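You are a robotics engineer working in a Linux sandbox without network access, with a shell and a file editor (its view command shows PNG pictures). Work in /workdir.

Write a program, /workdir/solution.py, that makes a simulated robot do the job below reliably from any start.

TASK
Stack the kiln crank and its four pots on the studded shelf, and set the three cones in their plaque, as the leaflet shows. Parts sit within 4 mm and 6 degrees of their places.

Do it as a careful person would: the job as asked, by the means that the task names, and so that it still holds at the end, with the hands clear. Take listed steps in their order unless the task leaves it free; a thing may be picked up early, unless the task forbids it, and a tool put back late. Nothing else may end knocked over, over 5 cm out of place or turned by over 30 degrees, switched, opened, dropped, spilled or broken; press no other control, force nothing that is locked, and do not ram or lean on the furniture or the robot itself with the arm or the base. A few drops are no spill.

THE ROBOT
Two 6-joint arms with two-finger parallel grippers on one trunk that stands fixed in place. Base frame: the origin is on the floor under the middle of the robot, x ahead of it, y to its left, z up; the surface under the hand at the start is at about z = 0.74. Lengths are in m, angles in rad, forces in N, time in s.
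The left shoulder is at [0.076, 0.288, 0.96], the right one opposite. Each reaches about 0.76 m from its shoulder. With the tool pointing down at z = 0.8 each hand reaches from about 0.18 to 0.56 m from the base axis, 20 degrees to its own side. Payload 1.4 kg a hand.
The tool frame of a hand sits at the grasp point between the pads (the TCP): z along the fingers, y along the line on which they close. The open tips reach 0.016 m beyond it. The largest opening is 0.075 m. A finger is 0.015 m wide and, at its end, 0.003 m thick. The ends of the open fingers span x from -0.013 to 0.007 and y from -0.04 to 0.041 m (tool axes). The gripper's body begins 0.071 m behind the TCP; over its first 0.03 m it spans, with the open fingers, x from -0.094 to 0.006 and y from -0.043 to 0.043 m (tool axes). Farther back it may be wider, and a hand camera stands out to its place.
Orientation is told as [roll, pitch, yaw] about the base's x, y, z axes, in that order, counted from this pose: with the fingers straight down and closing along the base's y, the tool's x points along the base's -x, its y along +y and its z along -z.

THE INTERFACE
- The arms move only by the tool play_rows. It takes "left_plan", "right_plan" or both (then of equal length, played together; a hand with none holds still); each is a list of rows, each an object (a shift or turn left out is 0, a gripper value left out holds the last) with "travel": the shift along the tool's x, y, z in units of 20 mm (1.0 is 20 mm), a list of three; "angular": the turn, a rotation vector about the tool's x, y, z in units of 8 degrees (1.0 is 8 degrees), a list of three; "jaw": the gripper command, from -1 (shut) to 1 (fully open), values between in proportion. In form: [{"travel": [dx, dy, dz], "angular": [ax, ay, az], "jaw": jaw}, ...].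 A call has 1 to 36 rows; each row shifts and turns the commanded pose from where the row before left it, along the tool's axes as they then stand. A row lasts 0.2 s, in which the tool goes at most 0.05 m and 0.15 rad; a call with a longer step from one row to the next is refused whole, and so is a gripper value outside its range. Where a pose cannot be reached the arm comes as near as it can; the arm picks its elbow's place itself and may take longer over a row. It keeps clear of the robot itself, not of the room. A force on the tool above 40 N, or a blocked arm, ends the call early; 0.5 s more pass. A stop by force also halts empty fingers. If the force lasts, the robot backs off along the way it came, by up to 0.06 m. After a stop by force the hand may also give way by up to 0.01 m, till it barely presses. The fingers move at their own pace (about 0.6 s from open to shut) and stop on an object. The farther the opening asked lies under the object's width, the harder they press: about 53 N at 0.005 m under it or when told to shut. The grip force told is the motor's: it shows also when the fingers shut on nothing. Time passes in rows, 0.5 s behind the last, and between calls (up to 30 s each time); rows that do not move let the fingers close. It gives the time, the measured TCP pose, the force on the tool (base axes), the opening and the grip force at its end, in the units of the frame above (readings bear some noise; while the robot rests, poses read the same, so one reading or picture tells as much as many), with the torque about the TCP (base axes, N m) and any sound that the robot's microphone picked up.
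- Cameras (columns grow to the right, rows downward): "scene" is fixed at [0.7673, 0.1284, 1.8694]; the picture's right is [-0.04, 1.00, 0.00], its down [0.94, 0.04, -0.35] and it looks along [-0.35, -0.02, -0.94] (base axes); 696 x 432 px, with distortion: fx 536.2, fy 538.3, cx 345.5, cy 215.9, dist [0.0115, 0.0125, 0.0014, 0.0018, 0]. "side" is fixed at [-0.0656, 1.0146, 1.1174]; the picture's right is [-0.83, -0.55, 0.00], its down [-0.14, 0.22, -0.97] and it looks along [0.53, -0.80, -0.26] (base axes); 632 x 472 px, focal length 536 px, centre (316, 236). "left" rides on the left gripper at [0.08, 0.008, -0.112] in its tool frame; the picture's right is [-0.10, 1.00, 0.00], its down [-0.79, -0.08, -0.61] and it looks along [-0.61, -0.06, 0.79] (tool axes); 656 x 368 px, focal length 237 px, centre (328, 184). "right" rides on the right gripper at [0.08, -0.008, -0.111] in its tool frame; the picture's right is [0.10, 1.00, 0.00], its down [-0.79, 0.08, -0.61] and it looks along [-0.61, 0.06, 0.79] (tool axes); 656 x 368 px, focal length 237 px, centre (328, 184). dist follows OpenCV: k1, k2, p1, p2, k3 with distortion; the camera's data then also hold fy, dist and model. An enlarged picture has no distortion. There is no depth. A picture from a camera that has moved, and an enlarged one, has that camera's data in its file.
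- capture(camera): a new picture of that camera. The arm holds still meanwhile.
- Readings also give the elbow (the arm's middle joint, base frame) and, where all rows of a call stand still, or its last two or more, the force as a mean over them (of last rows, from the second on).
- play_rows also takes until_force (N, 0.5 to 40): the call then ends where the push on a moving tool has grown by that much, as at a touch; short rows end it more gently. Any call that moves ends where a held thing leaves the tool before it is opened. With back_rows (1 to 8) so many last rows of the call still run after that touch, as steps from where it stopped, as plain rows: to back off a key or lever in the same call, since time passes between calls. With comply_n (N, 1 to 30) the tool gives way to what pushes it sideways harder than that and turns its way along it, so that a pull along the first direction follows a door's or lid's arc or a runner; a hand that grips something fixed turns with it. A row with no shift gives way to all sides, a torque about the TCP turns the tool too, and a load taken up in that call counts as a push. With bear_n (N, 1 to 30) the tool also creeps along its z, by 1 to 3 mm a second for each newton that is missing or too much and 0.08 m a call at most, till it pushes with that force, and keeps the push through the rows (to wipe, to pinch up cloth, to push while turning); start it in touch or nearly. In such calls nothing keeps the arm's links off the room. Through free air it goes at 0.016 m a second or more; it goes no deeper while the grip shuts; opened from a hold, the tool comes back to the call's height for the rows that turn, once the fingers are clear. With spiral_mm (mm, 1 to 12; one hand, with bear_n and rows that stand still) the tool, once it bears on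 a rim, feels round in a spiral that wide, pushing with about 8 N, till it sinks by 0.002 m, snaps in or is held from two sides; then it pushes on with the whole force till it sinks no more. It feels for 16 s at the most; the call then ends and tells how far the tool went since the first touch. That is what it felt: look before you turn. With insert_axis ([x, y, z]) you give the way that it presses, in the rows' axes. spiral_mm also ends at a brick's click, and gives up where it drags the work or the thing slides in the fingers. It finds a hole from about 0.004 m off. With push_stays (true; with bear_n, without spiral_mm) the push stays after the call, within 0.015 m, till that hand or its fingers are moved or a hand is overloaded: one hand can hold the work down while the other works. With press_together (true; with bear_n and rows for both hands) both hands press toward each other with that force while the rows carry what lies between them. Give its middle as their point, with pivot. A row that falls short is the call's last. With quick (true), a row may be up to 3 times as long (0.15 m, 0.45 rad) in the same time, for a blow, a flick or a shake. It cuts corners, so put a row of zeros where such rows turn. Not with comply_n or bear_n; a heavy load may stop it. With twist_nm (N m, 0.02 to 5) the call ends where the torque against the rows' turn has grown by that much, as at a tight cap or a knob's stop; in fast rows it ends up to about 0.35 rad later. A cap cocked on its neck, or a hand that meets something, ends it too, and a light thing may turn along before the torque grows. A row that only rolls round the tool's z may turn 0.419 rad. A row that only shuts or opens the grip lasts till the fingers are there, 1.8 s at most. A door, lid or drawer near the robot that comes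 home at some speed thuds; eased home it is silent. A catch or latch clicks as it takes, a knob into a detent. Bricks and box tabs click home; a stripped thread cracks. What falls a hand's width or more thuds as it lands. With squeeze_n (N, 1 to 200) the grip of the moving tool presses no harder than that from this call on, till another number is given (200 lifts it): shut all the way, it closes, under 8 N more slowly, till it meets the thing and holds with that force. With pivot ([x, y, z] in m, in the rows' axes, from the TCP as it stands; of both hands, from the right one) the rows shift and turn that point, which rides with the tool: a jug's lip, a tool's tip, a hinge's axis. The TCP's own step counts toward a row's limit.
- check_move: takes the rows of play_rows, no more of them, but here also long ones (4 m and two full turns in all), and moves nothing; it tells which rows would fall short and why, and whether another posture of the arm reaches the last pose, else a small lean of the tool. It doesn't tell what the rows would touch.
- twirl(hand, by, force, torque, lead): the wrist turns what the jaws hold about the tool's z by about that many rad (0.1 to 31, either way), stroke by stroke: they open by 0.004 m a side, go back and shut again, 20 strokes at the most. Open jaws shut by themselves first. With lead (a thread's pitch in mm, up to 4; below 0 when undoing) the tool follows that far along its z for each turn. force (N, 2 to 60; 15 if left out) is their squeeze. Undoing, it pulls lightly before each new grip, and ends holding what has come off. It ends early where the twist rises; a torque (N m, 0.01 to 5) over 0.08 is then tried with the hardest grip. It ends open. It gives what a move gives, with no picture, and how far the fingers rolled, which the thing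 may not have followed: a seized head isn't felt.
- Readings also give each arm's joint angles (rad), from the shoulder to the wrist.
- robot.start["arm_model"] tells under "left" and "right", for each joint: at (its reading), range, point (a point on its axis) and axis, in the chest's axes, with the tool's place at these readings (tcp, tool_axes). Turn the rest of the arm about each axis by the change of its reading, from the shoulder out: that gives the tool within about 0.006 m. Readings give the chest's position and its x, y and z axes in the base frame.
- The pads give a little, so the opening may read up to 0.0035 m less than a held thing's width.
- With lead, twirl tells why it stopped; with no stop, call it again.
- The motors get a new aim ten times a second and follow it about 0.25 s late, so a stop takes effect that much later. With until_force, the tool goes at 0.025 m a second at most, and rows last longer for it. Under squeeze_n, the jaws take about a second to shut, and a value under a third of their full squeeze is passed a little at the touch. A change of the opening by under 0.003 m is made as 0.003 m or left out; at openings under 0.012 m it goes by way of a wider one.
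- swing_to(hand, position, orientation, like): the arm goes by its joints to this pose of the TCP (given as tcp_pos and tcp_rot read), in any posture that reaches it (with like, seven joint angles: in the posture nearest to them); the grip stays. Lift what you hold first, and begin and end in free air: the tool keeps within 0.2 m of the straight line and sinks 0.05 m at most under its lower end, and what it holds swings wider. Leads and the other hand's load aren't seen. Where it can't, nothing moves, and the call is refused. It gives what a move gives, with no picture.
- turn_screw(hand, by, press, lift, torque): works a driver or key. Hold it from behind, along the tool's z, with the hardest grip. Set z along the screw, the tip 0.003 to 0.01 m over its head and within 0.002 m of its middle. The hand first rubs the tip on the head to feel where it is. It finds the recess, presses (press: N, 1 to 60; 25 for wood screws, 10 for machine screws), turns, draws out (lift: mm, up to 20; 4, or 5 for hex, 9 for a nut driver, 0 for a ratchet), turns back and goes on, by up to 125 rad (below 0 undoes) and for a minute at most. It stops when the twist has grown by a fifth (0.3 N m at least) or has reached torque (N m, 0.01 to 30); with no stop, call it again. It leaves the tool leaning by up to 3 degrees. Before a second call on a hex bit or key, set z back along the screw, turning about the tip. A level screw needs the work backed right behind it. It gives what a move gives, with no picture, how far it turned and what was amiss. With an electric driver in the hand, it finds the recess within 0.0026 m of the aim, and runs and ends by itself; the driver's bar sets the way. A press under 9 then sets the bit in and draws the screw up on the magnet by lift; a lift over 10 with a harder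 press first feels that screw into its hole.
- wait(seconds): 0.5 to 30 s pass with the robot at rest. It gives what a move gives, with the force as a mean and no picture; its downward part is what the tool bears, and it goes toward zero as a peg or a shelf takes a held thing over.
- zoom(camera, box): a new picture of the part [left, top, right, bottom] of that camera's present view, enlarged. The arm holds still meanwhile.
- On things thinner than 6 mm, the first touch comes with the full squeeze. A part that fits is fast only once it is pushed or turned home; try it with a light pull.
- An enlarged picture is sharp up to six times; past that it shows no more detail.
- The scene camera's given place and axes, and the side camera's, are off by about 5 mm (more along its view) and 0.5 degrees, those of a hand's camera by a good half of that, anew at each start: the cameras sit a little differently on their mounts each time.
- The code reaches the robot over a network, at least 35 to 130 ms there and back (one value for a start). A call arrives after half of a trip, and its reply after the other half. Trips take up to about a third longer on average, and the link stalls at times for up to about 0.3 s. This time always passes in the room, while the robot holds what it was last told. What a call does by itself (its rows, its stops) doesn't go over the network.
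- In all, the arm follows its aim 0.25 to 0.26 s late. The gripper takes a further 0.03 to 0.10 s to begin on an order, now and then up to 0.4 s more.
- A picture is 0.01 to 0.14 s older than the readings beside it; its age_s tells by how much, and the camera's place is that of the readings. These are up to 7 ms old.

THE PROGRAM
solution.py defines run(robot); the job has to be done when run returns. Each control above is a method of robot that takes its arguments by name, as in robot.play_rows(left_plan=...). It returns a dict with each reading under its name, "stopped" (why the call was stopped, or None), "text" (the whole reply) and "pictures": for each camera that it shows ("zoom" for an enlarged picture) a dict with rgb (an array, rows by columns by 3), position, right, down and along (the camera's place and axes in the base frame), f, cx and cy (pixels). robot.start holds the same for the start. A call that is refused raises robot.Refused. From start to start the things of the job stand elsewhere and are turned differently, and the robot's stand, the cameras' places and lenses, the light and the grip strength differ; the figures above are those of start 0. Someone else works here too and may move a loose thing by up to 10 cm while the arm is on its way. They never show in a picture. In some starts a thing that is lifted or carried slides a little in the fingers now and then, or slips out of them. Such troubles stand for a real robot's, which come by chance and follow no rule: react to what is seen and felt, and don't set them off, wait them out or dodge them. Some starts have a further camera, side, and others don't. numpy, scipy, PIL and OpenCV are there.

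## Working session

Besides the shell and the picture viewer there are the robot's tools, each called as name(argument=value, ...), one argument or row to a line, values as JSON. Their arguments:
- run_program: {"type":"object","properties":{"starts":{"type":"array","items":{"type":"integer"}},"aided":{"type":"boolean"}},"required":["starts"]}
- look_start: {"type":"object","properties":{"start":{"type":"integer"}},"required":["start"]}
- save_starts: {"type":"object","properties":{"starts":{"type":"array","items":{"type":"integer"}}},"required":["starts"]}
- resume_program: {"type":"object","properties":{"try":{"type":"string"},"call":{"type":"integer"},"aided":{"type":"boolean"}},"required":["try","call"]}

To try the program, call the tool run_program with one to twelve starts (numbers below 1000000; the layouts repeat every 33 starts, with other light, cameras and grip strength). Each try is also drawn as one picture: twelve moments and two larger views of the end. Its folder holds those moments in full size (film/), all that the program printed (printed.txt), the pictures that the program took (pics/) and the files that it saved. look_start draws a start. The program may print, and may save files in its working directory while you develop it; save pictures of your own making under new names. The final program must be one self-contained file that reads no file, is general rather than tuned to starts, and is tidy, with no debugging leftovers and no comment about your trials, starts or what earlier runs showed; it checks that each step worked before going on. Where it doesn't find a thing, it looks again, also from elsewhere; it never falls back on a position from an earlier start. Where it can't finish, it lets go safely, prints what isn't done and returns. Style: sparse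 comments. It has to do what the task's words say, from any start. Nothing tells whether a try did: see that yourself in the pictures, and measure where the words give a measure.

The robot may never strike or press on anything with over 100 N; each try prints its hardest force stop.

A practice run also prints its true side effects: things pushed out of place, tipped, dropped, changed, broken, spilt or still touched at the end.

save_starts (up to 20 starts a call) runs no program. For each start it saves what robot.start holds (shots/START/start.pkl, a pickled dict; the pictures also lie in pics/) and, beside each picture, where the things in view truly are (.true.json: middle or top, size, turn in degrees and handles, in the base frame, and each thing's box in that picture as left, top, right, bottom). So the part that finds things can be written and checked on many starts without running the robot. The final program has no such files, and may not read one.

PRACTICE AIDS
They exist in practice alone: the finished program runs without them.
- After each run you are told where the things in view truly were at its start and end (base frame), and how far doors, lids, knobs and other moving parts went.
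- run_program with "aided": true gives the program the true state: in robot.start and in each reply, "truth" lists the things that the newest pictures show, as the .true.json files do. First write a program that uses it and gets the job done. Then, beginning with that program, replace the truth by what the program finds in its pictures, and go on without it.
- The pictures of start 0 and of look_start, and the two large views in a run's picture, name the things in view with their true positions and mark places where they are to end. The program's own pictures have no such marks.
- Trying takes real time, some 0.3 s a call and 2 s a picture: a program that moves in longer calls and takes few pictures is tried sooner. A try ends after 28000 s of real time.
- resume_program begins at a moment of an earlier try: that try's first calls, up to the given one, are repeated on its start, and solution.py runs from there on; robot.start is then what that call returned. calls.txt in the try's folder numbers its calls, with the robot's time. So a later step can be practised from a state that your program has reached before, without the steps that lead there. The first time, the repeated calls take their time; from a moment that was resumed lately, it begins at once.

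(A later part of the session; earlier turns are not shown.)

```bash
cd /workdir && cat src/sight.py src/room.py
```

```text
from plan import *
from itertools import permutations, product

SURE = 0.55
FLOOR = doubt_of(0.0004, 0.0003, 0.004, 0.004)
PLAY = np.array([0.0012, 0.0006, 0.0004, 0.008, 0.008, 0.025])  # how a held part may lie off its grip
CONE_PLAY = np.array([0.0003, 0.0015, 0.0004, 0.015, 0.04, 0.008])
SLIDES = grid((0.018, 0.001), 0, 0, 0, 0, (0.45, 0.03))
FAR_SLIDES = grid((0.03, 0.0015), (0.012, 0.002), 0, 0, 0, (0.9, 0.05))
LOST, SOCKET = 0.015, 0.0051
SOCKETS = {'rack': [(x, 0.002, SOCKET) for x in (-0.036, 0, 0.036)], 'plaque': [(x, 0.002, SOCKET) for x in (-0.028, 0, 0.028)]}
FLIPS = {'rack': (0, 0, 0), 'plaque': (0, 0, 0), **dict.fromkeys(CONES, (0, -0.004, 0))}
UPRIGHT, FLAT, OVER = (0.0, np.eye(3)), rx(math.pi / 2), rx(math.pi)
RESTS = {
    'setter': [UPRIGHT],
    'plaque': [UPRIGHT, (0.015, FLAT), (0.015, FLAT.T), (0.0159, OVER)],
    **{k: [UPRIGHT, (SHAPES[k].radius, FLAT)] for k in PILLARS},
    **{k: [UPRIGHT, (SHAPES[k].radius, FLAT), (SHAPES[k].height, OVER)] for k in POTS},
    **dict.fromkeys(CONES, [UPRIGHT, (0.0043, rx(-math.pi / 2 - 0.04))]),
}


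def zoom_box(lens, middle, times):
    """The box of an enlarged picture round a pixel."""
    size = lens[2]
    half = size / times / 2
    middle = np.clip(middle, half, size - half)
    return [int(round(v)) for v in np.r_[middle - half, middle + half]]


def pixels_in(lens, eye, pts):
    c = (pts - eye.p) @ eye.R
    return lens[1] + lens[0] * c[..., :2] / np.maximum(c[..., 2:], 1e-3)


def toward(p, ideal, reach):
    """A point moved a little toward where it would ideally be."""
    off = (ideal - p) * [1, 1, 0]
    return np.r_[(p + off * min(1, reach / (np.linalg.norm(off) + 1e-9)))[:2], ideal[2]]


def blur_of(root):
    """The doubt of a camera's direction."""
    return np.linalg.norm(root[3:], axis=1).max()


def grip_twists(arm):
    """Twists of the held body: shifts downward, outward and across the pads, and turns about those ways."""
    p, R = arm.tool()
    out = unit(np.cross(R[:, 1], UP))
    ways = np.c_[np.cross(R[:, 1], out), out, R[:, 1]]
    return np.block([[ways, np.cross(ways.T, arm.held.p - p).T], [np.zeros((3, 3)), ways]])


class Sight:
    """Keeps the room's bodies and the arms' faults in step with the cameras."""

    def __init__(self, robot, arms):
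        self.robot, self.arms, self.scene = robot, arms, robot.start['pictures']['scene']
        self.eye = eye_of(self.scene)
        self.room = Room(find_corner(View(self.scene, self.eye)))
        self.suspects, self.lost = set(), []

    def picture(self, camera, box=None):
        if box is None:
            return self.robot.capture(camera=camera)['pictures'][camera]
        return self.robot.zoom(camera=camera, box=box)['pictures']['zoom']

    def steady_picture(self, arm):
        """A picture from a hand's camera, taken once the arm has stopped creeping."""
        for _ in range(3):
            picture, (p, R) = self.picture(arm.hand), fk(arm.hand, arm.q)
            if np.linalg.norm(p + R @ arm.camera[0] - picture['position']) < 0.002:
                break
            arm.read(self.robot.wait(seconds=1))
        return picture

    def mosaic(self):
        """The table in the scene camera, pieced together from enlarged pictures."""
        lens, area = lens_of(self.scene), self.room.area + [-0.03, 0.03]
        spots = spots_in(area, 0.02)
        uv = pixels_in(lens, self.eye, np.vstack([lifted(spots, TABLE), lifted(spots, TABLE + 0.09)]))
        uv = uv[((uv > 0) & (uv < lens[2])).all(1)]
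        times = float(np.clip((self.eye.p[2] - TABLE) / lens[0] / 0.0009, 1.5, 6))
        low, span, tile = uv.min(0), np.ptp(uv, axis=0), lens[2] / times * 0.9
        f, centre = lens[0] * times, (lens[1] - low) * times
        rgb = np.zeros((int(span[1] * times), int(span[0] * times), 3), np.uint8)
        for cell in np.unique((uv - low) // tile, axis=0):
            part = self.picture('scene', zoom_box(lens, low + (cell + 0.5) * tile, times))
            k = f / part['f']
            M = np.c_[k * np.eye(2), centre - 0.5 - k * (np.array([part['cx'], part['cy']]) - 0.5)]
            cv2.warpAffine(np.ascontiguousarray(part['rgb'][:, :, :3]), M, rgb.shape[1::-1], rgb, cv2.INTER_LINEAR,
                           cv2.BORDER_TRANSPARENT)
        return View({'rgb': rgb, 'f': f, 'cx': centre[0], 'cy': centre[1]}, self.eye)

    def survey(self):
        """The first map, from the scene camera."""
        view = self.mosaic()
        for kinds, least in ((('shelf', 'setter'), 0.35), (COUNTS, SURE)):
            self.room.bodies = []
            self.scan(view, kinds, least)
            loose = {b: spread_of(standing_doubt(b, 0.02, 0.05)) for b in self.room.bodies}
            Fit([view], self.room.bodies, loose, spread_of(doubt_of(0.002, 0.012, 0.008, 0.002))).settle()
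        self.room.furnish(find_corner(view), np.zeros(3))

    def carried(self):
        return [arm.held for arm in self.arms]

    def missing(self):
        counts = {**COUNTS, **dict.fromkeys(CONES, 1)}
        return {kind: n - len(self.room.all(kind)) for kind, n in counts.items() if n > len(self.room.all(kind))}

    def admit(self, body):
        body.doubt = standing_doubt(body, 0.002, 0.03)
        self.room.bodies.append(body)

    def suspect(self, bodies):
        """Marks bodies as maybe gone; one with a stack on it cannot be."""
        self.suspects.update(b for b in bodies if b.kind in SOCKETS or not self.room.over(b, self.carried()))

    def lose(self, body):
        cones = [b for b in self.room.over(body, self.carried()) if b.kind in CONES and body.kind in SOCKETS]
        for gone in [body] + cones:
            self.room.bodies.remove(gone)
            self.suspects.discard(gone)
            self.lost.append(gone)

    def overview(self):
        """The scene camera's view, lined up with the map; marks the bodies that it doesn't show."""
        view, bodies = self.mosaic(), self.room.bodies
        fit = Fit([view], bodies, {b: spread_of(b.doubt) for b in bodies}, spread_of(doubt_of(0.002, 0.004, 0.003, 0.002)))
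        fit.settle()
        self.suspect(b for b in bodies for share, count in [fit.support([b])] if share < 0.25 and count > 20)
        return fit

    def recall(self, view, blockers):
        """Takes back the lost bodies that a view shows where they were."""
        for body in (b.copy() for b in self.lost if b.kind in self.missing()):
            clear = not any(overlap(body, b) or math.dist(body.p, b.p) < 0.005 for b in self.room.bodies)
            if clear and judge(view, body, self.room.bodies + list(blockers), 0.004) > SURE:
                self.admit(body)

    def scan_fallen(self, view, blockers):
        """Adds the missing bodies that a view shows in any way that they can rest, on the table or on the stack."""
        room = self.room
        levels = [(TABLE, room.area)] + [(b.p[2] + top, b.p[:2, None] + [-r, r]) for kind, top, r in
                                         (('shelf', SHELF_TOP, 0.15), ('setter', PLATE, 0.06)) for b in room.all(kind)]
        for kind in set(self.missing()) - {'shelf', 'rack'}:
            found = [f for z, area in levels for height, R in RESTS[kind]
                     for f in search(view, kind, area, room.bodies + list(blockers), 1, Body(kind, SHAPES[kind], (z + height) * UP, R))]
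            score, body = max(found, key=lambda f: f[0], default=(0, None))
            if score > SURE + 0.1:
                self.admit(body)
                self.suspects.add(body)

    def scan(self, view, kinds, least=SURE, blockers=()):
        """Adds the missing bodies of these kinds that a view shows."""
        room = self.room
        for kind in kinds:
            count = self.missing().get(kind, 0)
            if count and kind not in CONES:
                for score, body in search(view, kind, room.area, room.bodies + list(blockers), count)[:count]:
                    if score > least:
                        self.admit(body)
        if room.one('rack') and set(kinds) & set(self.missing()) & set(CONES) or 'rack' in kinds and room.one('rack'):
            self.scan_cones(view, room.one('rack'), blockers)

    def scan_cones(self, view, rack, blockers):
        """Tells the cones in the rack by colour, and which way round they stand."""
        room, kinds, options = self.room, [k for k in CONES if k in self.missing()], []
        for turn in (0, math.pi) if kinds else ():
            holder = rack.copy(R=rack.R @ rz(turn))
            free = [p for p in holder.at(SOCKETS['rack']) if all(np.linalg.norm(p - b.p) > 0.015 for b in room.all(*CONES))]
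            order = max(permutations(free, min(len(kinds), len(free))),
                        key=lambda ps: sum(likeness(view, k, p + PROBES[k]).mean() for k, p in zip(kinds, ps)))
            cones = [Body(k, SHAPES[k], p, holder.R) for k, p in zip(kinds, order)]
            scores = [judge(view, b, room.bodies + cones + list(blockers), 0.003, 0.1) for b in cones]
            options.append((sum(scores), holder.R, [b for b, score in zip(cones, scores) if score > 0.4]))
        if options:
            _, R, cones = max(options, key=lambda o: o[0])
            rack.R = R if len(cones) > 1 else rack.R
            for body in cones:
                self.admit(body)

    def find_mount(self, arm):
        """Learns how the hand camera sits from the fingers' edges."""
        eye = Eye(*arm.lens_pose())
        view = View(self.picture(arm.hand, zoom_box(arm.lens, arm.lens[1], 2)), eye)
        eye.p = eye.p + UP
        root = np.diag(SIZES[PART['mount']])
        fit = Fit([view], [Body('fingers', make_finger_edges(arm.width), UP)], {}, root, gap=2)
        fit.sweep(eye, grid((0.01, 0.001), (0.007, 0.001), (0.01, 0.001), 0, 0, 0), 4)
        if fit.settle((6, 5, 4, 3, 2, 2)).support()[0] < 0.4:
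            return False
        arm.learn(np.eye(len(arm.x))[PART['mount']], root, fit.twist(eye), fit.covariance(eye))
        return True

    def align(self, arm, view, root):
        """Fits the map and what the hand holds to a view from the hand's camera."""
        arm.carry()
        eye, held, (p, R) = view.eye, arm.held, arm.tool()
        riders = [Body('gripper', make_gripper(arm.width), p, R)]
        bodies = [b for b in self.room.bodies if np.linalg.norm(b.p - eye.p) < 0.55]
        loose = {b: spread_of(b.doubt) for b in bodies}
        if held is not None:
            loose[held] = grip_twists(arm) * (CONE_PLAY if held.kind in CONES else PLAY)
            riders.append(held)
        fit = Fit([view], bodies, loose, root, riders[:1], riders, gap=3)
        if held is not None:
            fit.anchor(held, p + R @ arm.gripped[0], R @ arm.gripped[1])
        if blur_of(root) > LOST:
            fit.sweep(eye, grid(0, 0, 0, *[(0.12, 0.02)] * 3), 6)
            fit.sweep(eye, grid(*[(0.024, 0.012)] * 2, (0.012, 0.012), *[(0.04, 0.02)] * 3), 5)
        if blur_of(root) > 0.006:
            fit.sweep(eye, grid(*[(0.006, 0.006)] * 3, *[(0.03, 0.01)] * 3), 3)
        return fit.settle((6, 5, 4, 3, 2))

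    def chase(self, fit, body, wanted):
        """Tries a standing body the other way round, and a little way off if it is wanted or fits badly."""
        share, count = fit.support([body])
        if count <= 30 and not wanted or np.linalg.norm(body.p - fit.eye.p) > 0.28:
            return
        if body.kind in FLIPS and body.lean < 0.1 and body.p[2] < TABLE + 0.01 and (wanted or body.kind == 'rack' and count > 60):
            fit.leap(body, np.r_[body.R @ FLIPS[body.kind], math.pi * UP][None], 0.05)
        turn = (0.3, min(0.1, 0.0015 / body.shape.radius)) if body.doubt[5] else 0
        twists = grid((0.012, 0.0012), (0.012, 0.0012), 0, 0, 0, turn)
        if wanted:
            fit.leap(body, twists, 0.06)
        elif share < 0.45:
            fit.leap(body, twists, 0.25 if count > 60 else 0.4, spread_of(standing_doubt(body, 0.002, 0.03)))

    def look(self, arm, focus=(), target=None):
        """Corrects the arm, what it holds and the bodies in view from its camera; a focus is also seen enlarged."""
        picture = self.steady_picture(arm)
        eye, root, J = arm.expect()
        fit, held = self.align(arm, View(picture, eye), root), arm.held
        standing = [b for b in fit.bodies if b is not held]
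        for body in standing if blur_of(root) < LOST else ():
            self.chase(fit, body, body is target)
        if focus:
            uv = pixels_in(arm.lens, eye, np.vstack([b.at(b.shape.corners) for b in focus]))
            times = float(np.clip((arm.lens[2] / (np.ptp(uv, axis=0) + 16)).min(), 1.6, 4))
            box = zoom_box(arm.lens, (uv.min(0) + uv.max(0)) / 2, times)
            fit.views.append(View(self.picture(arm.hand, box), eye))
            fit.again((6, 4, 3, 2))
        slid = held is not None and fit.leap(held, SLIDES @ grip_twists(arm).T, 0.1)
        if held is not None and fit.support([held])[0] < 0.45:
            slid |= fit.leap(held, FAR_SLIDES @ grip_twists(arm).T, 0.2)
        astray = [b for b in standing for share, count in [fit.support([b])]
                  if share < 0.35 and count > 30 and np.linalg.norm(b.p - eye.p) < 0.4]
        if astray:
            fit.without(astray)
        share, count = fit.support([b for b in standing if b not in astray])
        proven = share >= 0.5 and count >= 60 * (1 + len(astray))
        if not proven and (blur_of(root) > LOST or len(astray) > 2 or (count >= 60 and share < 0.45)):
            fit.undo()
            return None
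        arm.learn(J, root, fit.twist(eye), fit.covariance(eye))
        if held is not None:
            arm.hold(held, slid)
        self.suspect(astray)
        for body in standing:
            share, count = fit.support([body])
            if share > 0.55 and count > 15:
                self.suspects.discard(body)
                body.doubt = np.maximum(np.sqrt(np.diag(fit.covariance(body))), FLOOR) * (body.doubt > 0)
        self.socket([b for b in standing if b.kind in CONES and b.lean < 0.1])
        return fit

    def socket(self, cones):
        """A cone cannot stand far from the middle of its socket, nor turned in it."""
        for holder in self.room.all(*SOCKETS):
            for cone, at in product(cones, holder.at(SOCKETS[holder.kind])):
                turn = wrap(cone.yaw - holder.yaw, PERIODS[cone.kind])
                if np.linalg.norm(cone.p - at) < 0.004 and (abs(turn) < 0.3 or holder.kind == 'plaque'):
                    cone.p, cone.R = toward(at, cone.p, 0.0005), rz(cone.yaw - turn + np.clip(turn, -0.03, 0.03))

    def vantages(self, arm, spots, weights):
        """Postures from which the hand camera sees most of these points, best first, with what each one sees."""
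        az, r, z, tilt, roll = (a.ravel() for a in np.meshgrid(
            np.arange(-1.4, 1.5, 0.2), (0.16, 0.23, 0.3, 0.38, 0.46), (0.88, 0.94, 1.01), (-0.3, 0.0, 0.3), (-0.9, 0.0, 0.9)))
        R = rz(az) @ ry(-tilt) @ rz(roll) @ R0
        p = arm_root(arm.hand) * [1, 1, 0] + np.c_[r * np.cos(az), r * np.sin(az), z]
        q = arm.rough_joints(p, R)
        usable = within(q, 0.1)
        p, R, q = p[usable], R[usable], q[usable]
        at, axes = arm.lens_pose()
        c = (spots - (p + R @ at)[:, None]) @ (R @ axes)
        uv = arm.lens[1] + arm.lens[0] * c[..., :2] / np.maximum(c[..., 2:], 1e-3)
        far = np.linalg.norm(c, axis=2)
        seen = ((uv > 25) & (uv < arm.lens[2] - 25)).all(2) * np.clip((0.55 - far) / 0.25, 0, 1)
        found, blocks = [], [b for b in self.room.bodies if b.p[2] > TABLE + 0.01]
        best = np.argsort(-seen @ weights)[:120]
        best = best[self.room.sweep_gaps(arm, q[best], OPEN, None)[1] > 0.018][:25] if len(best) else best
        for k in best:
            gripper = Body('gripper', make_gripper(arm.width), p[k], R[k])
            found.append((q[k], seen[k] * ~hidden(Eye(p[k] + R[k] @ at, R[k] @ axes), spots, blocks + [gripper])))
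        return sorted(found, key=lambda f: -f[1] @ weights)
from find import *
from arm import *
import heapq

NO_MARGIN = 0.02


def block(xs, ys, zs):
    return np.array([(x, y, z) for x in xs for y in ys for z in zs], float)


# What stands round the work, from the table's near right corner.
FURNITURE = [
    block((0.03, 0.4), (-0.8, -0.05), (0.3, 1.09)),
    block((0.35, 1.0), (-0.8, -0.035), (0.3, 1.2)),
    block((0.412, 0.7), (0.08, 0.57), (0.7, 1.035)),
    np.array([(x, y, z) for y in (0.52, 1.02) for x, z in ((0.375, 0.7), (0.55, 1.025), (0.8, 1.025), (0.8, 0.7))]),
    block((0.3, 1.0), (1.1, 1.8), (0.3, 0.92)),
]
TRUNK = [block((-0.15, 0.168), (-0.44, 0.44), (0.76, 0.866)), block((-0.08, 0.03), (-0.05, 0.05), (0.8, 1.8))]


class Room:
    """What is known of the table, and the ways of an arm through it."""

    def __init__(self, corner):
        self.bodies = []
        self.furnish(corner, np.zeros(3))

    def furnish(self, corner, stand):
        self.corner = np.array(corner)
        self.area = np.c_[self.corner, self.corner + BENCH]
        self.fixed = [Solid(f + np.r_[self.corner, 0]) for f in FURNITURE] + [Solid(f + stand) for f in TRUNK]

    def all(self, *kinds):
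        return [b for b in self.bodies if b.kind in kinds]

    def one(self, kind):
        return next(iter(self.all(kind)), None)

    def over(self, body, skip=()):
        """The bodies that stand on one, or above it."""
        return [b for b in self.bodies if b not in skip and b.p[2] > body.p[2] + 0.003
                and math.dist(b.p[:2], body.p[:2]) < max(b.shape.radius, body.shape.radius)]

    def on_table(self, pts, border):
        return ((pts[..., :2] > self.area[:, 0] + border) & (pts[..., :2] < self.area[:, 1] - border)).all(-1)

    def gaps(self, balls, skip=(), other=None):
        """For sets of balls (set, ball, 4), the gap to each obstacle near by, as rows."""
        flat, rows = balls.reshape(-1, 4).astype(np.float32), []
        pts, radii = flat[:, :3], flat[:, 3]
        low, high = (np.ascontiguousarray(pts.T) + s * (radii + NO_MARGIN) for s in (-1, 1))

        def near(a, b):
            return np.flatnonzero(((low < b[:, None].astype(np.float32)) & (high > a[:, None].astype(np.float32))).all(0))

        def add(found, gap):
            row = np.full(len(flat), NO_MARGIN, np.float32)
            row[found] = gap - radii[found]
            rows.append(row.reshape(len(balls), -1).min(1))

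        for solid in self.fixed:
            found = near(solid.corners.min(0), solid.corners.max(0))
            add(found, solid.depth(pts[found]))
        for body in self.bodies:
            corners = body.at(body.shape.corners)
            found = near(corners.min(0), corners.max(0)) if body not in skip else ()
            if len(found):
                local = body.local(pts[found])
                add(found, np.min([s.depth(local) for s in body.shape.solids], 0))
        if other is not None:
            theirs = other.balls(other.q[None], OPEN)[1][0]
            theirs = theirs[theirs[:, 3] > 0.012]
            found = near(theirs[:, :3].min(0) - 0.08, theirs[:, :3].max(0) + 0.08)
            add(found, (cdist(pts[found], theirs[:, :3]) - theirs[:, 3]).min(1) - 0.025)
        return np.array(rows)

    def sweep_gaps(self, arm, path, width, other):
        """Tool places and least gaps along joint waypoints, with what the arm holds."""
        pts, balls = arm.balls(np.array(path), width, loaded=True)
        gap = self.gaps(balls, [arm.held], other).min(0)
        gap = np.minimum(gap, (balls[..., 2] - balls[..., 3]).min(1) - TABLE)
        return pts, np.minimum(gap, own_gap(arm.hand, balls))

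    def route(self, arm, goal, other, width):
        """Joint waypoints from where the arm stands to a goal, or None."""
        for ways, margin in ((1, 0.015), (8, 0.015), (8, 0.007)):
            nodes = [arm.q, goal] + arm.detours(arm.q, ways) + arm.detours(goal, ways) + arm.havens()
            path = self.link(arm, nodes, other, width, margin)
            if path:
                return path
        return None

    def link(self, arm, nodes, other, width, margin):
        """The shortest free way from the first posture to the second, kept over the table when the arm carries something."""
        at, gap = self.sweep_gaps(arm, nodes, width, other)
        ends = np.minimum(gap[:2], margin) - 0.002
        carried = arm.held is not None
        border = min(0.0, *((p[:2] - self.corner).min() - 0.01 for p in at[:2]))

        def length(i, j):
            high = max(at[i, 2], at[j, 2]) - max(at[0, 2], at[1, 2])
            return np.linalg.norm(at[i] - at[j]) + 0.1 * np.linalg.norm(nodes[i] - nodes[j]) + 0.03 + carried * max(high, 0)

        def free(i, j):
            n = 2 + int(max(np.linalg.norm(at[i] - at[j]) / 0.01, np.abs(nodes[i] - nodes[j]).max() / 0.05))
            pts, gaps = self.sweep_gaps(arm, np.linspace(nodes[i], nodes[j], n), width, other)
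            need = (ends + 0.2 * cdist(pts, at[:2])).min(1)
            return (gaps >= np.minimum(need, margin)).all() and (not carried or self.on_table(pts, border).all())

        usable = [0, 1] + [k for k in range(2, len(nodes)) if gap[k] > ends.min()]
        queue, done = [(0.0, 0.0, [0])], set()
        while queue:
            _, cost, way = heapq.heappop(queue)
            if way[-1] in done or (len(way) > 1 and not free(*way[-2:])):
                continue
            if way[-1] == 1:
                return [nodes[k] for k in way[1:]]
            done.add(way[-1])
            for k in set(usable) - done:
                step = cost + length(way[-1], k)
                heapq.heappush(queue, (step + (length(k, 1) if k != 1 else 0), step, way + [k]))
        return None
```

```bash
cd /workdir && cat src/arm.py src/plan.py
```

```text
from vision import *

OPEN, EMPTY = 0.075, 0.003
BLOCKS = {
    'zero': ([0] * 6, [0.025, 0.02, 0.02, 0.03, 0.03, 0.04]),
    'base': ([0] * 5, [0.015, 0.015, 0.008, 0.015, 0.015]),
    'mount': ([0] * 6, [0.003] * 3 + [0.005] * 3),
    'sag': ([0.0007, 0.0006, 0.0045, 0.01], [0.0006, 0.0006, 0.003, 0.005]),
    'lash': ([0.0018, 0.0006, 0.0004, 0.0004, 0.0004, 0.0005], [0.0008] + [0.0003] * 5),
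    'rest': ([0] * 6, [0.0006] * 3 + [0.0012] * 3),
}
ENDS = np.cumsum([0] + [len(m) for m, _ in BLOCKS.values()])
PART = {name: slice(a, b) for name, a, b in zip(BLOCKS, ENDS, ENDS[1:])}
MEANS, SIZES = (np.concatenate(column).astype(float) for column in zip(*BLOCKS.values()))
JITTER = np.array([0.0003] * 3 + [0.0007] * 3)
STICTION = np.array([0.0021, 0.0058, 0.004, 0.004, 0.0022, 0.001])  # how far each joint trails its aim


class Trouble(Exception):
    """A step did not work."""


def weight_torques(points, axes, p, R):
    masses = [(1.4, (points[1] + points[2]) / 2), (1.0, (points[2] + points[3]) / 2), (0.45, points[3]),
              (0.4, points[4] + 0.02 * R[:, 2]), (0.7, p + R @ [-0.044, 0, -0.09])]
    out = []
    for j in range(1, 5):
        moment = sum(m * (c - points[j]) for m, c in masses[j - 1:])
        out.append(9.81 * (moment[0] * axes[j][1] - moment[1] * axes[j][0]))
    return np.array(out)


def finger_balls():
    """Balls over one finger: x, distance from its pad, z and radius."""
    rows = []
    for z, far, r in ((0.0148, -0.007, 0.0015), (0.01, -0.013, 0.002), (0.004, -0.017, 0.0025), (-0.004, -0.023, 0.003),
                      (-0.012, -0.03, 0.004), (-0.022, -0.039, 0.006), (-0.034, -0.052, 0.009), (-0.047, -0.072, 0.012),
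                      (-0.061, -0.097, 0.0145)):
        first, last = 0.007 - r + 0.1 * r, far + r
        rows += [(x, r, z, r) for x in np.linspace(first, last, 2 + int((first - last) / (0.004 + 1.2 * r)))]
    return np.array(rows)


PADS = finger_balls()
PALM = np.array([(x, y, -0.08, 0.016) for x in np.linspace(-0.084, -0.004, 5) for y in (-0.029, 0, 0.029)]
                + [(-0.08, 0, -0.103, 0.024), (-0.044, 0, -0.11, 0.034), (-0.044, 0, -0.135, 0.034)])
STICK = np.array([(x, 0.1 * x, -0.121, 0.011) for x in (0.01, 0.028, 0.046, 0.062)] + [(0.086, 0.008, -0.119, 0.018)])
HAND_BALLS = 2 * len(PADS) + len(PALM) + len(STICK)


def own_gap(hand, balls):
    """The gap between the hand and its own arm's foot and upper arm, for sets of balls."""
    foot = np.broadcast_to(np.r_[arm_root(hand) - 0.05 * UP, 0.055], (len(balls), 1, 4))
    mine = np.concatenate([foot, balls[:, HAND_BALLS + 11:HAND_BALLS + 16]], 1)[:, None]
    outer = balls[:, [0, len(PADS), HAND_BALLS - 1, HAND_BALLS - 3], None]
    return (np.linalg.norm(outer[..., :3] - mine[..., :3], axis=-1) - outer[..., 3] - mine[..., 3]).min((1, 2))


class Arm:
    """Moves one arm, and learns from its camera where the hand truly is (a Kalman filter over the arm's faults)."""

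    def __init__(self, robot, hand):
        self.robot, self.hand = robot, hand
        self.x, self.P = MEANS.copy(), np.diag(SIZES ** 2)
        self.slack = self.droop = self.bare_droop = np.zeros(6)
        self.q = read_joints(hand, robot.start)
        self.read(robot.start)
        self.aim, self.seen_at = self.q.copy(), self.q.copy()
        picture = robot.start['pictures'][hand]
        eye, (p, R) = eye_of(picture), fk(hand, self.q)
        self.lens = lens_of(picture)
        self.camera = (R.T @ (eye.p - p), R.T @ eye.R)
        self.held = self.load = self.gripped = self.stopped = None

    def read(self, reply):
        q = read_joints(self.hand, reply)
        p, R = fk(self.hand, q)
        miss = np.r_[reply[self.hand + '_tcp_pos'] - p, log(read_rot(reply[self.hand + '_tcp_rot']) @ R.T)]
        w = np.array([8.0] * 3 + [1.0] * 3)
        J = jacobian(self.hand, q) * w[:, None]
        q = q + np.linalg.solve(J.T @ J + 0.3 * np.eye(6), J.T @ (miss * w))
        self.take_up(q)
        self.refresh()
        self.width, self.squeeze = reply[self.hand + '_width'], reply[self.hand + '_finger_force']
        self.force = np.array(reply.get(self.hand + '_mean force', reply[self.hand + '_force']))

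    def take_up(self, q):
        self.slack = np.clip(self.slack - (q - self.q) / (MEANS[PART['lash']] + 0.0005), -1, 1)
        self.q = q

    def bend(self, q, x):
        d = x[PART['zero']] + x[PART['lash']] * self.slack
        d[1:5] += x[PART['sag']] * weight_torques(*chain(self.hand, q))
        return d

    def frame(self, x):
        """The turn and shift from the arm's own frame to the room's."""
        base, root = x[PART['base']], arm_root(self.hand)
        turn = exp([base[3], base[4], 0.0])
        return turn, root + base[:3] - turn @ root

    def refresh(self):
        self.bent, self.stand = self.bend(self.q, self.x), self.frame(self.x)

    def pose(self, q):
        """The tool's pose at other readings, with the arm bent as it is now."""
        (p, R), (turn, shift) = fk(self.hand, q + self.bent), self.stand
        return turn @ p + shift, turn @ R

    def balls(self, q, width, loaded=False):
        """For many readings, the tool's places and balls over the hand and the arm."""
        (_, shoulder, elbow, wrist, centre, _), axes, p, R = chain(self.hand, q + self.bent)
        hand = np.tile(np.vstack([PADS, PADS, PALM, STICK * [1, SIDE[self.hand], 1, 1]]), (len(q), 1, 1))
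        hand[:, :2 * len(PADS), 1] += np.reshape(width, (-1, 1)) / 2
        hand[:, :len(PADS), 1] *= -1
        links = [centre + k * axes[4] for k in (0, 0.045, 0.078)] + [(centre + wrist) / 2]
        links += [*np.linspace(wrist, elbow, 7), *np.linspace(elbow, shoulder, 6)[1:]]
        pts = [hand[..., :3] @ R.swapaxes(1, 2) + p[:, None], np.stack(links, 1)]
        radii = [hand[0, :, 3], np.r_[0.038, 0.038, 0.038, np.full(len(links) - 3, 0.045)]]
        if loaded and self.held is not None:
            cover = self.held.shape.cover
            pts.append((cover[:, :3] @ self.load[1].T + self.load[0]) @ R.swapaxes(1, 2) + p[:, None])
            radii.append(cover[:, 3])
        turn, shift = self.stand
        pts = np.concatenate(pts, 1) @ turn.T + shift
        return p @ turn.T + shift, np.dstack([pts, np.tile(np.concatenate(radii), (len(q), 1))])

    def detours(self, q, ways=1):
        """Postures over one, and behind it or in more ways round it."""
        p, R = self.pose(q)
        back = unit((arm_root(self.hand) - p) * [1, 1, 0])
        moves = [up * UP for up in (0.03, 0.07, 0.12, 0.19)]
        moves += [up * UP + r * rz(k * 2 * math.pi / ways) @ back for k in range(ways)
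                  for up, r in ((0.02, 0.06), (0.07, 0.07), (0.14, 0.08), (0.04, 0.14))]
        return [d for d in self.rough_joints(p + moves, R) if within(d, 0.03)]

    def drawn_in(self, az, r, z, tilt):
        return self.rough_joints(arm_root(self.hand) * [1, 1, 0] + rz(az) @ [r, 0, z], tool_rot(az, tilt))

    def havens(self):
        """Postures near the arm's foot, to pass through."""
        found = (self.drawn_in(az, *rest) for az in np.arange(-1.6, 1.7, 0.4)
                 for rest in ((0.3, 0.9, 0.2), (0.42, 0.9, 0.4), (0.24, 1.0, 0.2), (0.38, 1.04, 0.6), (0.3, 1.18, 0.8)))
        return [q for q in found if within(q, 0.03)]

    def tool(self, x=None):
        x = self.x if x is None else x
        p, R = fk(self.hand, self.q + self.bend(self.q, x))
        (turn, shift), rest = self.frame(x), x[PART['rest']]
        return turn @ p + shift + rest[:3], exp(rest[3:]) @ turn @ R

    def lens_pose(self, x=None):
        """The camera's pose in the tool's frame."""
        mount = (self.x if x is None else x)[PART['mount']]
        return self.camera[0] + mount[:3], exp(mount[3:]) @ self.camera[1]

    def eye(self, x=None):
        (p, R), (at, axes) = self.tool(x), self.lens_pose(x)
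        return Eye(p + R @ at, R @ axes)

    def rough_joints(self, p, R):
        turn, shift = self.stand
        return ik(self.hand, (p - shift) @ turn, turn.T @ R) - self.bent

    def joints(self, p, R):
        """The readings at which the tool truly has this pose."""
        rest = self.x[PART['rest']]
        q = self.rough_joints(p - rest[:3], exp(-rest[3:]) @ R)
        if not within(q, -0.01):
            raise Trouble('a pose is out of reach')
        return q + self.bent - self.bend(q, self.x)

    def expect(self):
        """The camera pose that the model expects, a square root of its covariance, and its slopes."""
        keep, rest = math.exp(-np.abs(self.q - self.seen_at).max() / 0.4), PART['rest']
        self.seen_at = self.q.copy()
        self.x[rest] *= keep
        self.P[rest] *= keep
        self.P[:, rest] *= keep
        self.P[rest, rest] += np.diag((1 - keep ** 2) * SIZES[rest] ** 2)
        eye, J = self.eye(), []
        for step in np.eye(len(self.x)) * 1e-5:
            other = self.eye(self.x + step)
            J.append(np.r_[other.p - eye.p, log(other.R @ eye.R.T)] / 1e-5)
        J = np.array(J).T
        return eye, np.linalg.cholesky(J @ self.P @ J.T + np.diag(JITTER ** 2)), J

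    def learn(self, J, root, twist, covariance):
        S = root @ root.T
        gain = self.P @ J.T @ np.linalg.inv(S)
        self.x = self.x + gain @ twist
        self.P = self.P - gain @ (S - covariance) @ gain.T
        self.refresh()

    def hold(self, body, anew=True):
        """Notes where a body lies in the hand; anew, also as the place where it was gripped."""
        p, R = self.tool()
        self.held, self.load = body, (R.T @ (body.p - p), R.T @ body.R)
        self.gripped = self.load if anew else self.gripped

    def centre(self, point, across):
        """The pads square the held body: one of its points comes between them, one of its axes across them."""
        at, axes = self.load
        middle = (at + axes @ point) * [1, 0, 1]
        axes = exp(np.cross(axes @ across, [0, 1, 0])) @ axes
        self.load = self.gripped = (middle - axes @ point, axes)

    def carry(self):
        if self.held is not None:
            p, R = self.tool()
            self.held.p, self.held.R = p + R @ self.load[0], R @ self.load[1]

    def tool_for(self, p, R):
        """The tool's pose that puts the held body there."""
        axes = R @ self.load[1].T
        return p - axes @ self.load[0], axes

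    def play(self, aims, **options):
        """Sends joint aims as rows; without any, one row that stands still."""
        poses, rows = [fk(self.hand, q) for q in [self.aim] + aims], []
        for (p0, A), (p1, B) in zip(poses, poses[1:]):
            turn = log(A.T @ B)
            n = math.ceil(max(np.linalg.norm(p1 - p0) / 0.048, np.linalg.norm(turn) / 0.145, 0.5))
            rows += [{'travel': ((p1 - p0) @ A @ exp(k * turn / n) / n / 0.02).tolist(),
                      'angular': (np.degrees(turn / n) / 8).tolist()} for k in range(n)]
        rows = rows or [{'jaw': options.pop('jaw')}]
        for first in range(0, len(rows), 36):
            try:
                reply = self.robot.play_rows(**{self.hand + '_plan': rows[first:first + 36]}, **options)
            except self.robot.Refused as refusal:
                raise Trouble(f'a move of the {self.hand} arm was refused: {refusal}')
            self.stopped = reply['stopped'] or next((key for key in reply if 'out of reach' in key), None)
            if self.stopped:
                break
        for q in () if self.stopped else aims[:-1]:
            self.take_up(q - aims[-1] + read_joints(self.hand, reply))
        self.read(reply)
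        self.aim = self.q.copy() if self.stopped else aims[-1] if aims else self.aim
        self.carry()

    def follow(self, path, pace=1.0, eased=True, gain=0.7, **options):
        """Moves the joints through waypoints, aiming ahead by their friction and droop."""
        aims, q = [], self.q
        for goal in path:
            lead = self.droop + STICTION * np.clip((goal - q) / 0.002, -1, 1)
            (p0, A), (p1, B) = fk(self.hand, q), fk(self.hand, goal)
            size = max(np.abs(goal - q).max() / 0.1, np.linalg.norm(p1 - p0) / 0.035, np.linalg.norm(log(A.T @ B)) / 0.11)
            t = np.linspace(0, 1, math.ceil(size / pace * (1 + 0.5 * eased) + 0.001) + 1 + 2 * eased)[bool(aims):]
            aims += [np.clip(q + (goal - q) * s + lead, LOW, HIGH) for s in (t * t * (3 - 2 * t) if eased else t)]
            q = goal
        self.play(aims, **options)
        if self.stopped:
            raise Trouble(f'the {self.hand} arm was stopped: {self.stopped}')
        self.droop = np.clip(self.droop + gain * (q - self.q), -0.06, 0.06)
        if self.held is None:
            self.bare_droop = self.droop
        elif self.width < EMPTY:
            raise Trouble(f'the {self.held.kind} has slipped out')

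    def grip(self, width, squeeze=200):
        self.play([], jaw=float(np.clip(2 * width / OPEN - 1, -1, 1)), squeeze_n=squeeze)

    def shift(self, p, R, pace=0.4, gain=0.5, **options):
        """A straight move to a true pose."""
        p0, A = self.tool()
        n = max(1, math.ceil(max(np.linalg.norm(p - p0) / 0.012, np.linalg.norm(log(R @ A.T)) / 0.04)))
        path = [self.joints(p0 + (p - p0) * k / n, exp(log(R @ A.T) * k / n) @ A) for k in range(1, n + 1)]
        self.follow(path, pace, False, gain, **options)

    def settle(self, p, R, slack=0.001, upright=0.0015, point=(0, 0, 0), tries=6):
        """Nudges the arm till a point of the tool stands where that pose puts it, or is held up; returns the miss."""
        before = -math.inf
        for left in range(tries, -1, -1):
            at, axes = self.tool()
            miss = p + R @ point - at - axes @ point
            there = math.hypot(*miss[:2]) < slack and abs(miss[2]) < upright and np.linalg.norm(log(R @ axes.T)) < 0.012
            if there or left == 0 or 0.8 * before > miss[2] < -0.0025 > before:
                return miss
            before = miss[2]
            self.shift(p, R)
from room import *

WIDTHS = {'blue': 0.0535, 'pink': 0.0555, 'green': 0.0555, 'yellow': 0.0555, 'tall': 0.0246, 'short': 0.0246,
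          'setter': 0.022, 'plaque': 0.03, **dict.fromkeys(CONES, 0.0095)}
SQUEEZES = {'setter': 45, 'plaque': 50, **dict.fromkeys(POTS + PILLARS, 30), **dict.fromkeys(CONES, 20)}
TILTS = np.radians([-40, -30, -20, -10, 0, 10, 20, 28, 35, 41, 46, 50, 54, 59, 65])
REGRASP, RISE = 2.5, 0.032
TIPS = np.array([[0.006, 0, 0.0163], [-0.007, 0, 0.0155], [-0.013, 0, 0.01]])


class Grasp:
    """The tool's pose in a part's frame, with the pad's point put on the part's point.

    A hand that leans sideways to take a part rights it between the pads, so it gives it without that lean."""

    def __init__(self, kind, point, yaw, tilt, floor, cost=0.0, pad=(-0.002, 0, 0.004), width=None, room=0.018, lean=0.0):
        R, self.point = tool_rot(yaw, tilt), np.array(point, float)
        p = self.point - R @ pad
        p[2] = max(p[2], floor - (TIPS @ R[2]).min())
        turn = exp(lean * rz(yaw)[:, 0])
        self.poses = [(self.point + turn @ (p - self.point) + 0.018 * abs(lean) * UP, turn @ R), (p, R)]
        self.width, self.squeeze = width or WIDTHS[kind], SQUEEZES[kind]
        self.openings = [min(self.width + room, OPEN), self.width + 0.009]
        self.cost = cost + 0.6 * (wrap(tilt) - 0.2) ** 2 + 15 * abs(lean)

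    def as_held(self, load):
        """This grasp as the part truly lies in the hand."""
        grasp = copy.copy(self)
        grasp.poses = [(-load[0] @ load[1], load[1].T)] * 2
        return grasp


def grasps_for(kind, tilts=TILTS):
    out = []
    for t in tilts:
        if kind in POTS:
            z = {'blue': 0.038, 'yellow': 0.0235}.get(kind, 0.017)
            out += [Grasp(kind, (0, 0, z), 0, t, 0.005, cost, room=room) for room, cost in ((0.02, 0), (0.011, 0.8))]
        elif kind in PILLARS:
            body = SHAPES[kind].height - PEG
            out += [Grasp(kind, (0, 0, body - 0.014), 0, t, 0.005, cost, room=room) for room, cost in ((0.02, 0), (0.011, 0.8))]
            out.append(Grasp(kind, (0, 0, body + 0.009), 0, t, body + 0.002, 2.5, (-0.001, 0, 0.009), 0.0108))
        elif kind == 'setter':
            out += [Grasp(kind, (0, 0.044, 0.006), yaw, t, 0.002, cost, (-0.002, 0, 0.011))
                    for yaw, cost in ((-math.pi / 2, 0), (math.pi / 2, 0.2))]
            out.append(Grasp(kind, (0, RING, 0.006), -math.pi / 2, t, 0.002, 4, (-0.002, 0, 0.011), 0.0306))
        elif kind == 'plaque':
            out += [Grasp(kind, (x, 0, 0.009), yaw, t, 0.0035, 2500 * x * x, (-0.002, 0, 0.009), room=0.013, lean=lean)
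                    for yaw in (0, math.pi) for x in (-0.028, -0.014, 0, 0.014, 0.028) for lean in (0, -0.22, 0.22)]
        else:
            out += [Grasp(kind, (0, -0.0015, z), yaw, t, 0.016, cost, room=0.012)
                    for yaw in (0, math.pi) for z, cost in ((0.032, 0), (0.042, 0.4))]
    return out


GRASPS = {kind: grasps_for(kind) for kind in WIDTHS}


def spins_of(body):
    """Turns about a part's own axis that leave it looking the same."""
    return np.arange(0, 2 * math.pi - 0.01, PERIODS.get(body.kind, math.pi / 12))


class Stance:
    """One arm's pose at a part that stands somewhere, for one grasp."""

    def __init__(self, arm, grasp, spin, p, R, cost):
        self.arm, self.grasp, self.spin, self.p, self.R, self.cost = arm, grasp, spin, p, R, cost

    def tool_at(self, body):
        return body.at(self.p), body.R @ self.R


def strain(q):
    """How awkward postures are."""
    tight = np.maximum(0.3 - np.minimum(q - LOW, HIGH - q), 0) / 0.2
    straight = np.maximum(0.9 - q[..., 2] + BEND, 0) / 0.4
    return (tight ** 2).sum(-1) + straight ** 2 + straight ** 6 + 0.5 * q[..., 4] ** 2 + 0.12 * q[..., 5] ** 2


def stances(room, arm, body, grasps, rise, skip, giving=False, spare=1.0):
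    """For each grasp the best stance at a part, from which the hand can also rise that far."""
    if not grasps:
        return {}
    spins, heights = spins_of(body), np.linspace(0, rise, 2 + int(rise / 0.025))
    which, spin = (a.ravel() for a in np.meshgrid(np.arange(len(grasps)), spins))
    places, axes = (np.array([g.poses[giving][k] for g in grasps])[which] for k in (0, 1))
    places, axes = (rz(spin) @ places[..., None])[..., 0], rz(spin) @ axes
    p, R = body.at(places), body.R @ axes
    q = arm.rough_joints(p + heights[:, None, None] * UP, R)
    left = np.flatnonzero(within(q, 0.02 + 0.03 * spare).all(0) & (np.abs(R[:, 2, 1]) < 0.55))
    cost, crowding, widths = strain(q).max(0), np.zeros(len(p)), np.array([g.openings[giving] for g in grasps])[which]
    for level in q:
        if len(left) == 0:
            return {}
        balls = arm.balls(level[left], widths[left])[1]
        gaps = np.vstack([room.gaps(balls, skip), own_gap(arm.hand, balls)])
        crowding[left] = np.maximum(crowding[left], ((np.maximum(0.012 - gaps, 0) / 0.006) ** 2).sum(0))
        left = left[(gaps.min(0) > 0.0012 * spare) & ((balls[..., 2] - balls[..., 3]).min(1) > TABLE)]
        left = left[np.argsort((cost + crowding)[left])]
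        left = left[np.tril(which[left] == which[left, None]).sum(1) <= 5]
    return {grasps[which[k]]: Stance(arm, grasps[which[k]], spin[k], places[k], axes[k], cost[k] + crowding[k])
            for k in left[::-1]}


class Move:
    """One carry of a part by one arm."""

    def __init__(self, body, take, give, goal):
        self.body, self.take, self.give, self.goal = body, take, give, goal
        self.cost, self.origin, self.setbacks = take.cost + give.cost + take.grasp.cost, body.copy(), 0


def best_move(body, takes, gives, goal):
    moves = [Move(body, takes[g], gives[g], goal) for g in takes if g in gives]
    return min(moves, key=lambda m: m.cost, default=None)


def rise_for(body):
    """How far a part is lifted before it is carried off."""
    return 0.03 if body.kind in ('setter', 'plaque') else 0.04


def free_spots(room, body, toward, yaw):
    """Clear places on the table for a part, the handiest first, each in several turns."""
    turns = sorted(wrap(np.arange(0, PERIODS.get(body.kind, 0.1) - 0.01, math.pi / 4)), key=abs)
    spots = lifted(spots_in(room.area, 0.0125), TABLE)
    spots = spots[room.on_table(spots, body.shape.radius + 0.018)]
    rim = np.vstack([np.zeros(2), polygon(body.shape.radius, 10), polygon(body.shape.radius / 2, 5)])
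    spare = np.zeros(len(spots))
    for extra in (0.012, 0.024, 0.036):
        balls = np.dstack([spots[:, None] + lifted(rim, 0.008), np.full((len(spots), len(rim)), extra)])
        spare += room.gaps(balls, [body]).min(0) > 0
    chosen = []
    for k in np.argsort(toward(spots) - 0.03 * spare):
        if spare[k] and len(chosen) < 14 and all(np.linalg.norm(spots[k] - c) > 0.035 for c in chosen):
            chosen.append(spots[k])
    return [body.copy(p, rz(yaw + turn)) for p in chosen for turn in turns]


def plan_move(room, arms, bodies, goal, shunned, placed):
    """The next carry that brings one of these like parts to a goal: straight there, or to a spot on the table."""
    kind = bodies[0].kind
    there = [b for b in bodies if np.linalg.norm(b.p - goal.p) < 0.03]
    gives = {a: stances(room, a, goal, GRASPS[kind], RISE, there, True) for a in arms}
    takes = {(b, a): stances(room, a, b, GRASPS[kind], rise_for(b), [b]) for b in there or bodies for a in arms}
    for (b, a), take in takes.items():
        for grasp, stance in take.items():
            stance.cost += sum(0.7 * (b is c) + 0.5 * (a is s.arm) + 1.5 * (grasp is s.grasp) for c, s in shunned)
    direct = [best_move(b, take, gives[a], goal) for (b, a), take in takes.items()]
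    best = min(filter(None, direct), key=lambda m: m.cost, default=None)
    ends = {a: min(s.cost + s.grasp.cost for s in give.values()) for a, give in gives.items() if give}
    starts = {key: min(s.cost + s.grasp.cost for s in take.values()) for key, take in takes.items() if take}
    if not ends or not starts:
        return best
    last = min(ends, key=ends.get)
    body, first = min(starts, key=lambda key: starts[key] + 0.3 * (key[1] is not last))
    toll = REGRASP * (1 + placed.count(body))
    least, total = starts[body, first] + ends[last] + toll, best.cost if best else np.inf

    def reach(spots):
        return np.max([np.abs(np.linalg.norm((spots - arm_root(a.hand))[:, :2], axis=1) - 0.35) for a in (first, last)], 0)

    for spot in free_spots(room, body, reach, body.yaw) if least < total else ():
        again = best_move(body, stances(room, last, spot, list(gives[last]), 0.04, [body]), gives[last], goal)
        if again and starts[body, first] + again.cost + toll < total:
            take = takes[body, first]
            put = best_move(body, take, stances(room, first, spot, list(take), 0.04, [body], True), spot)
            if put and put.cost + again.cost + toll < total:
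                best, total = put, put.cost + again.cost + toll
        if total < least + 1.0:
            break
    return best
```

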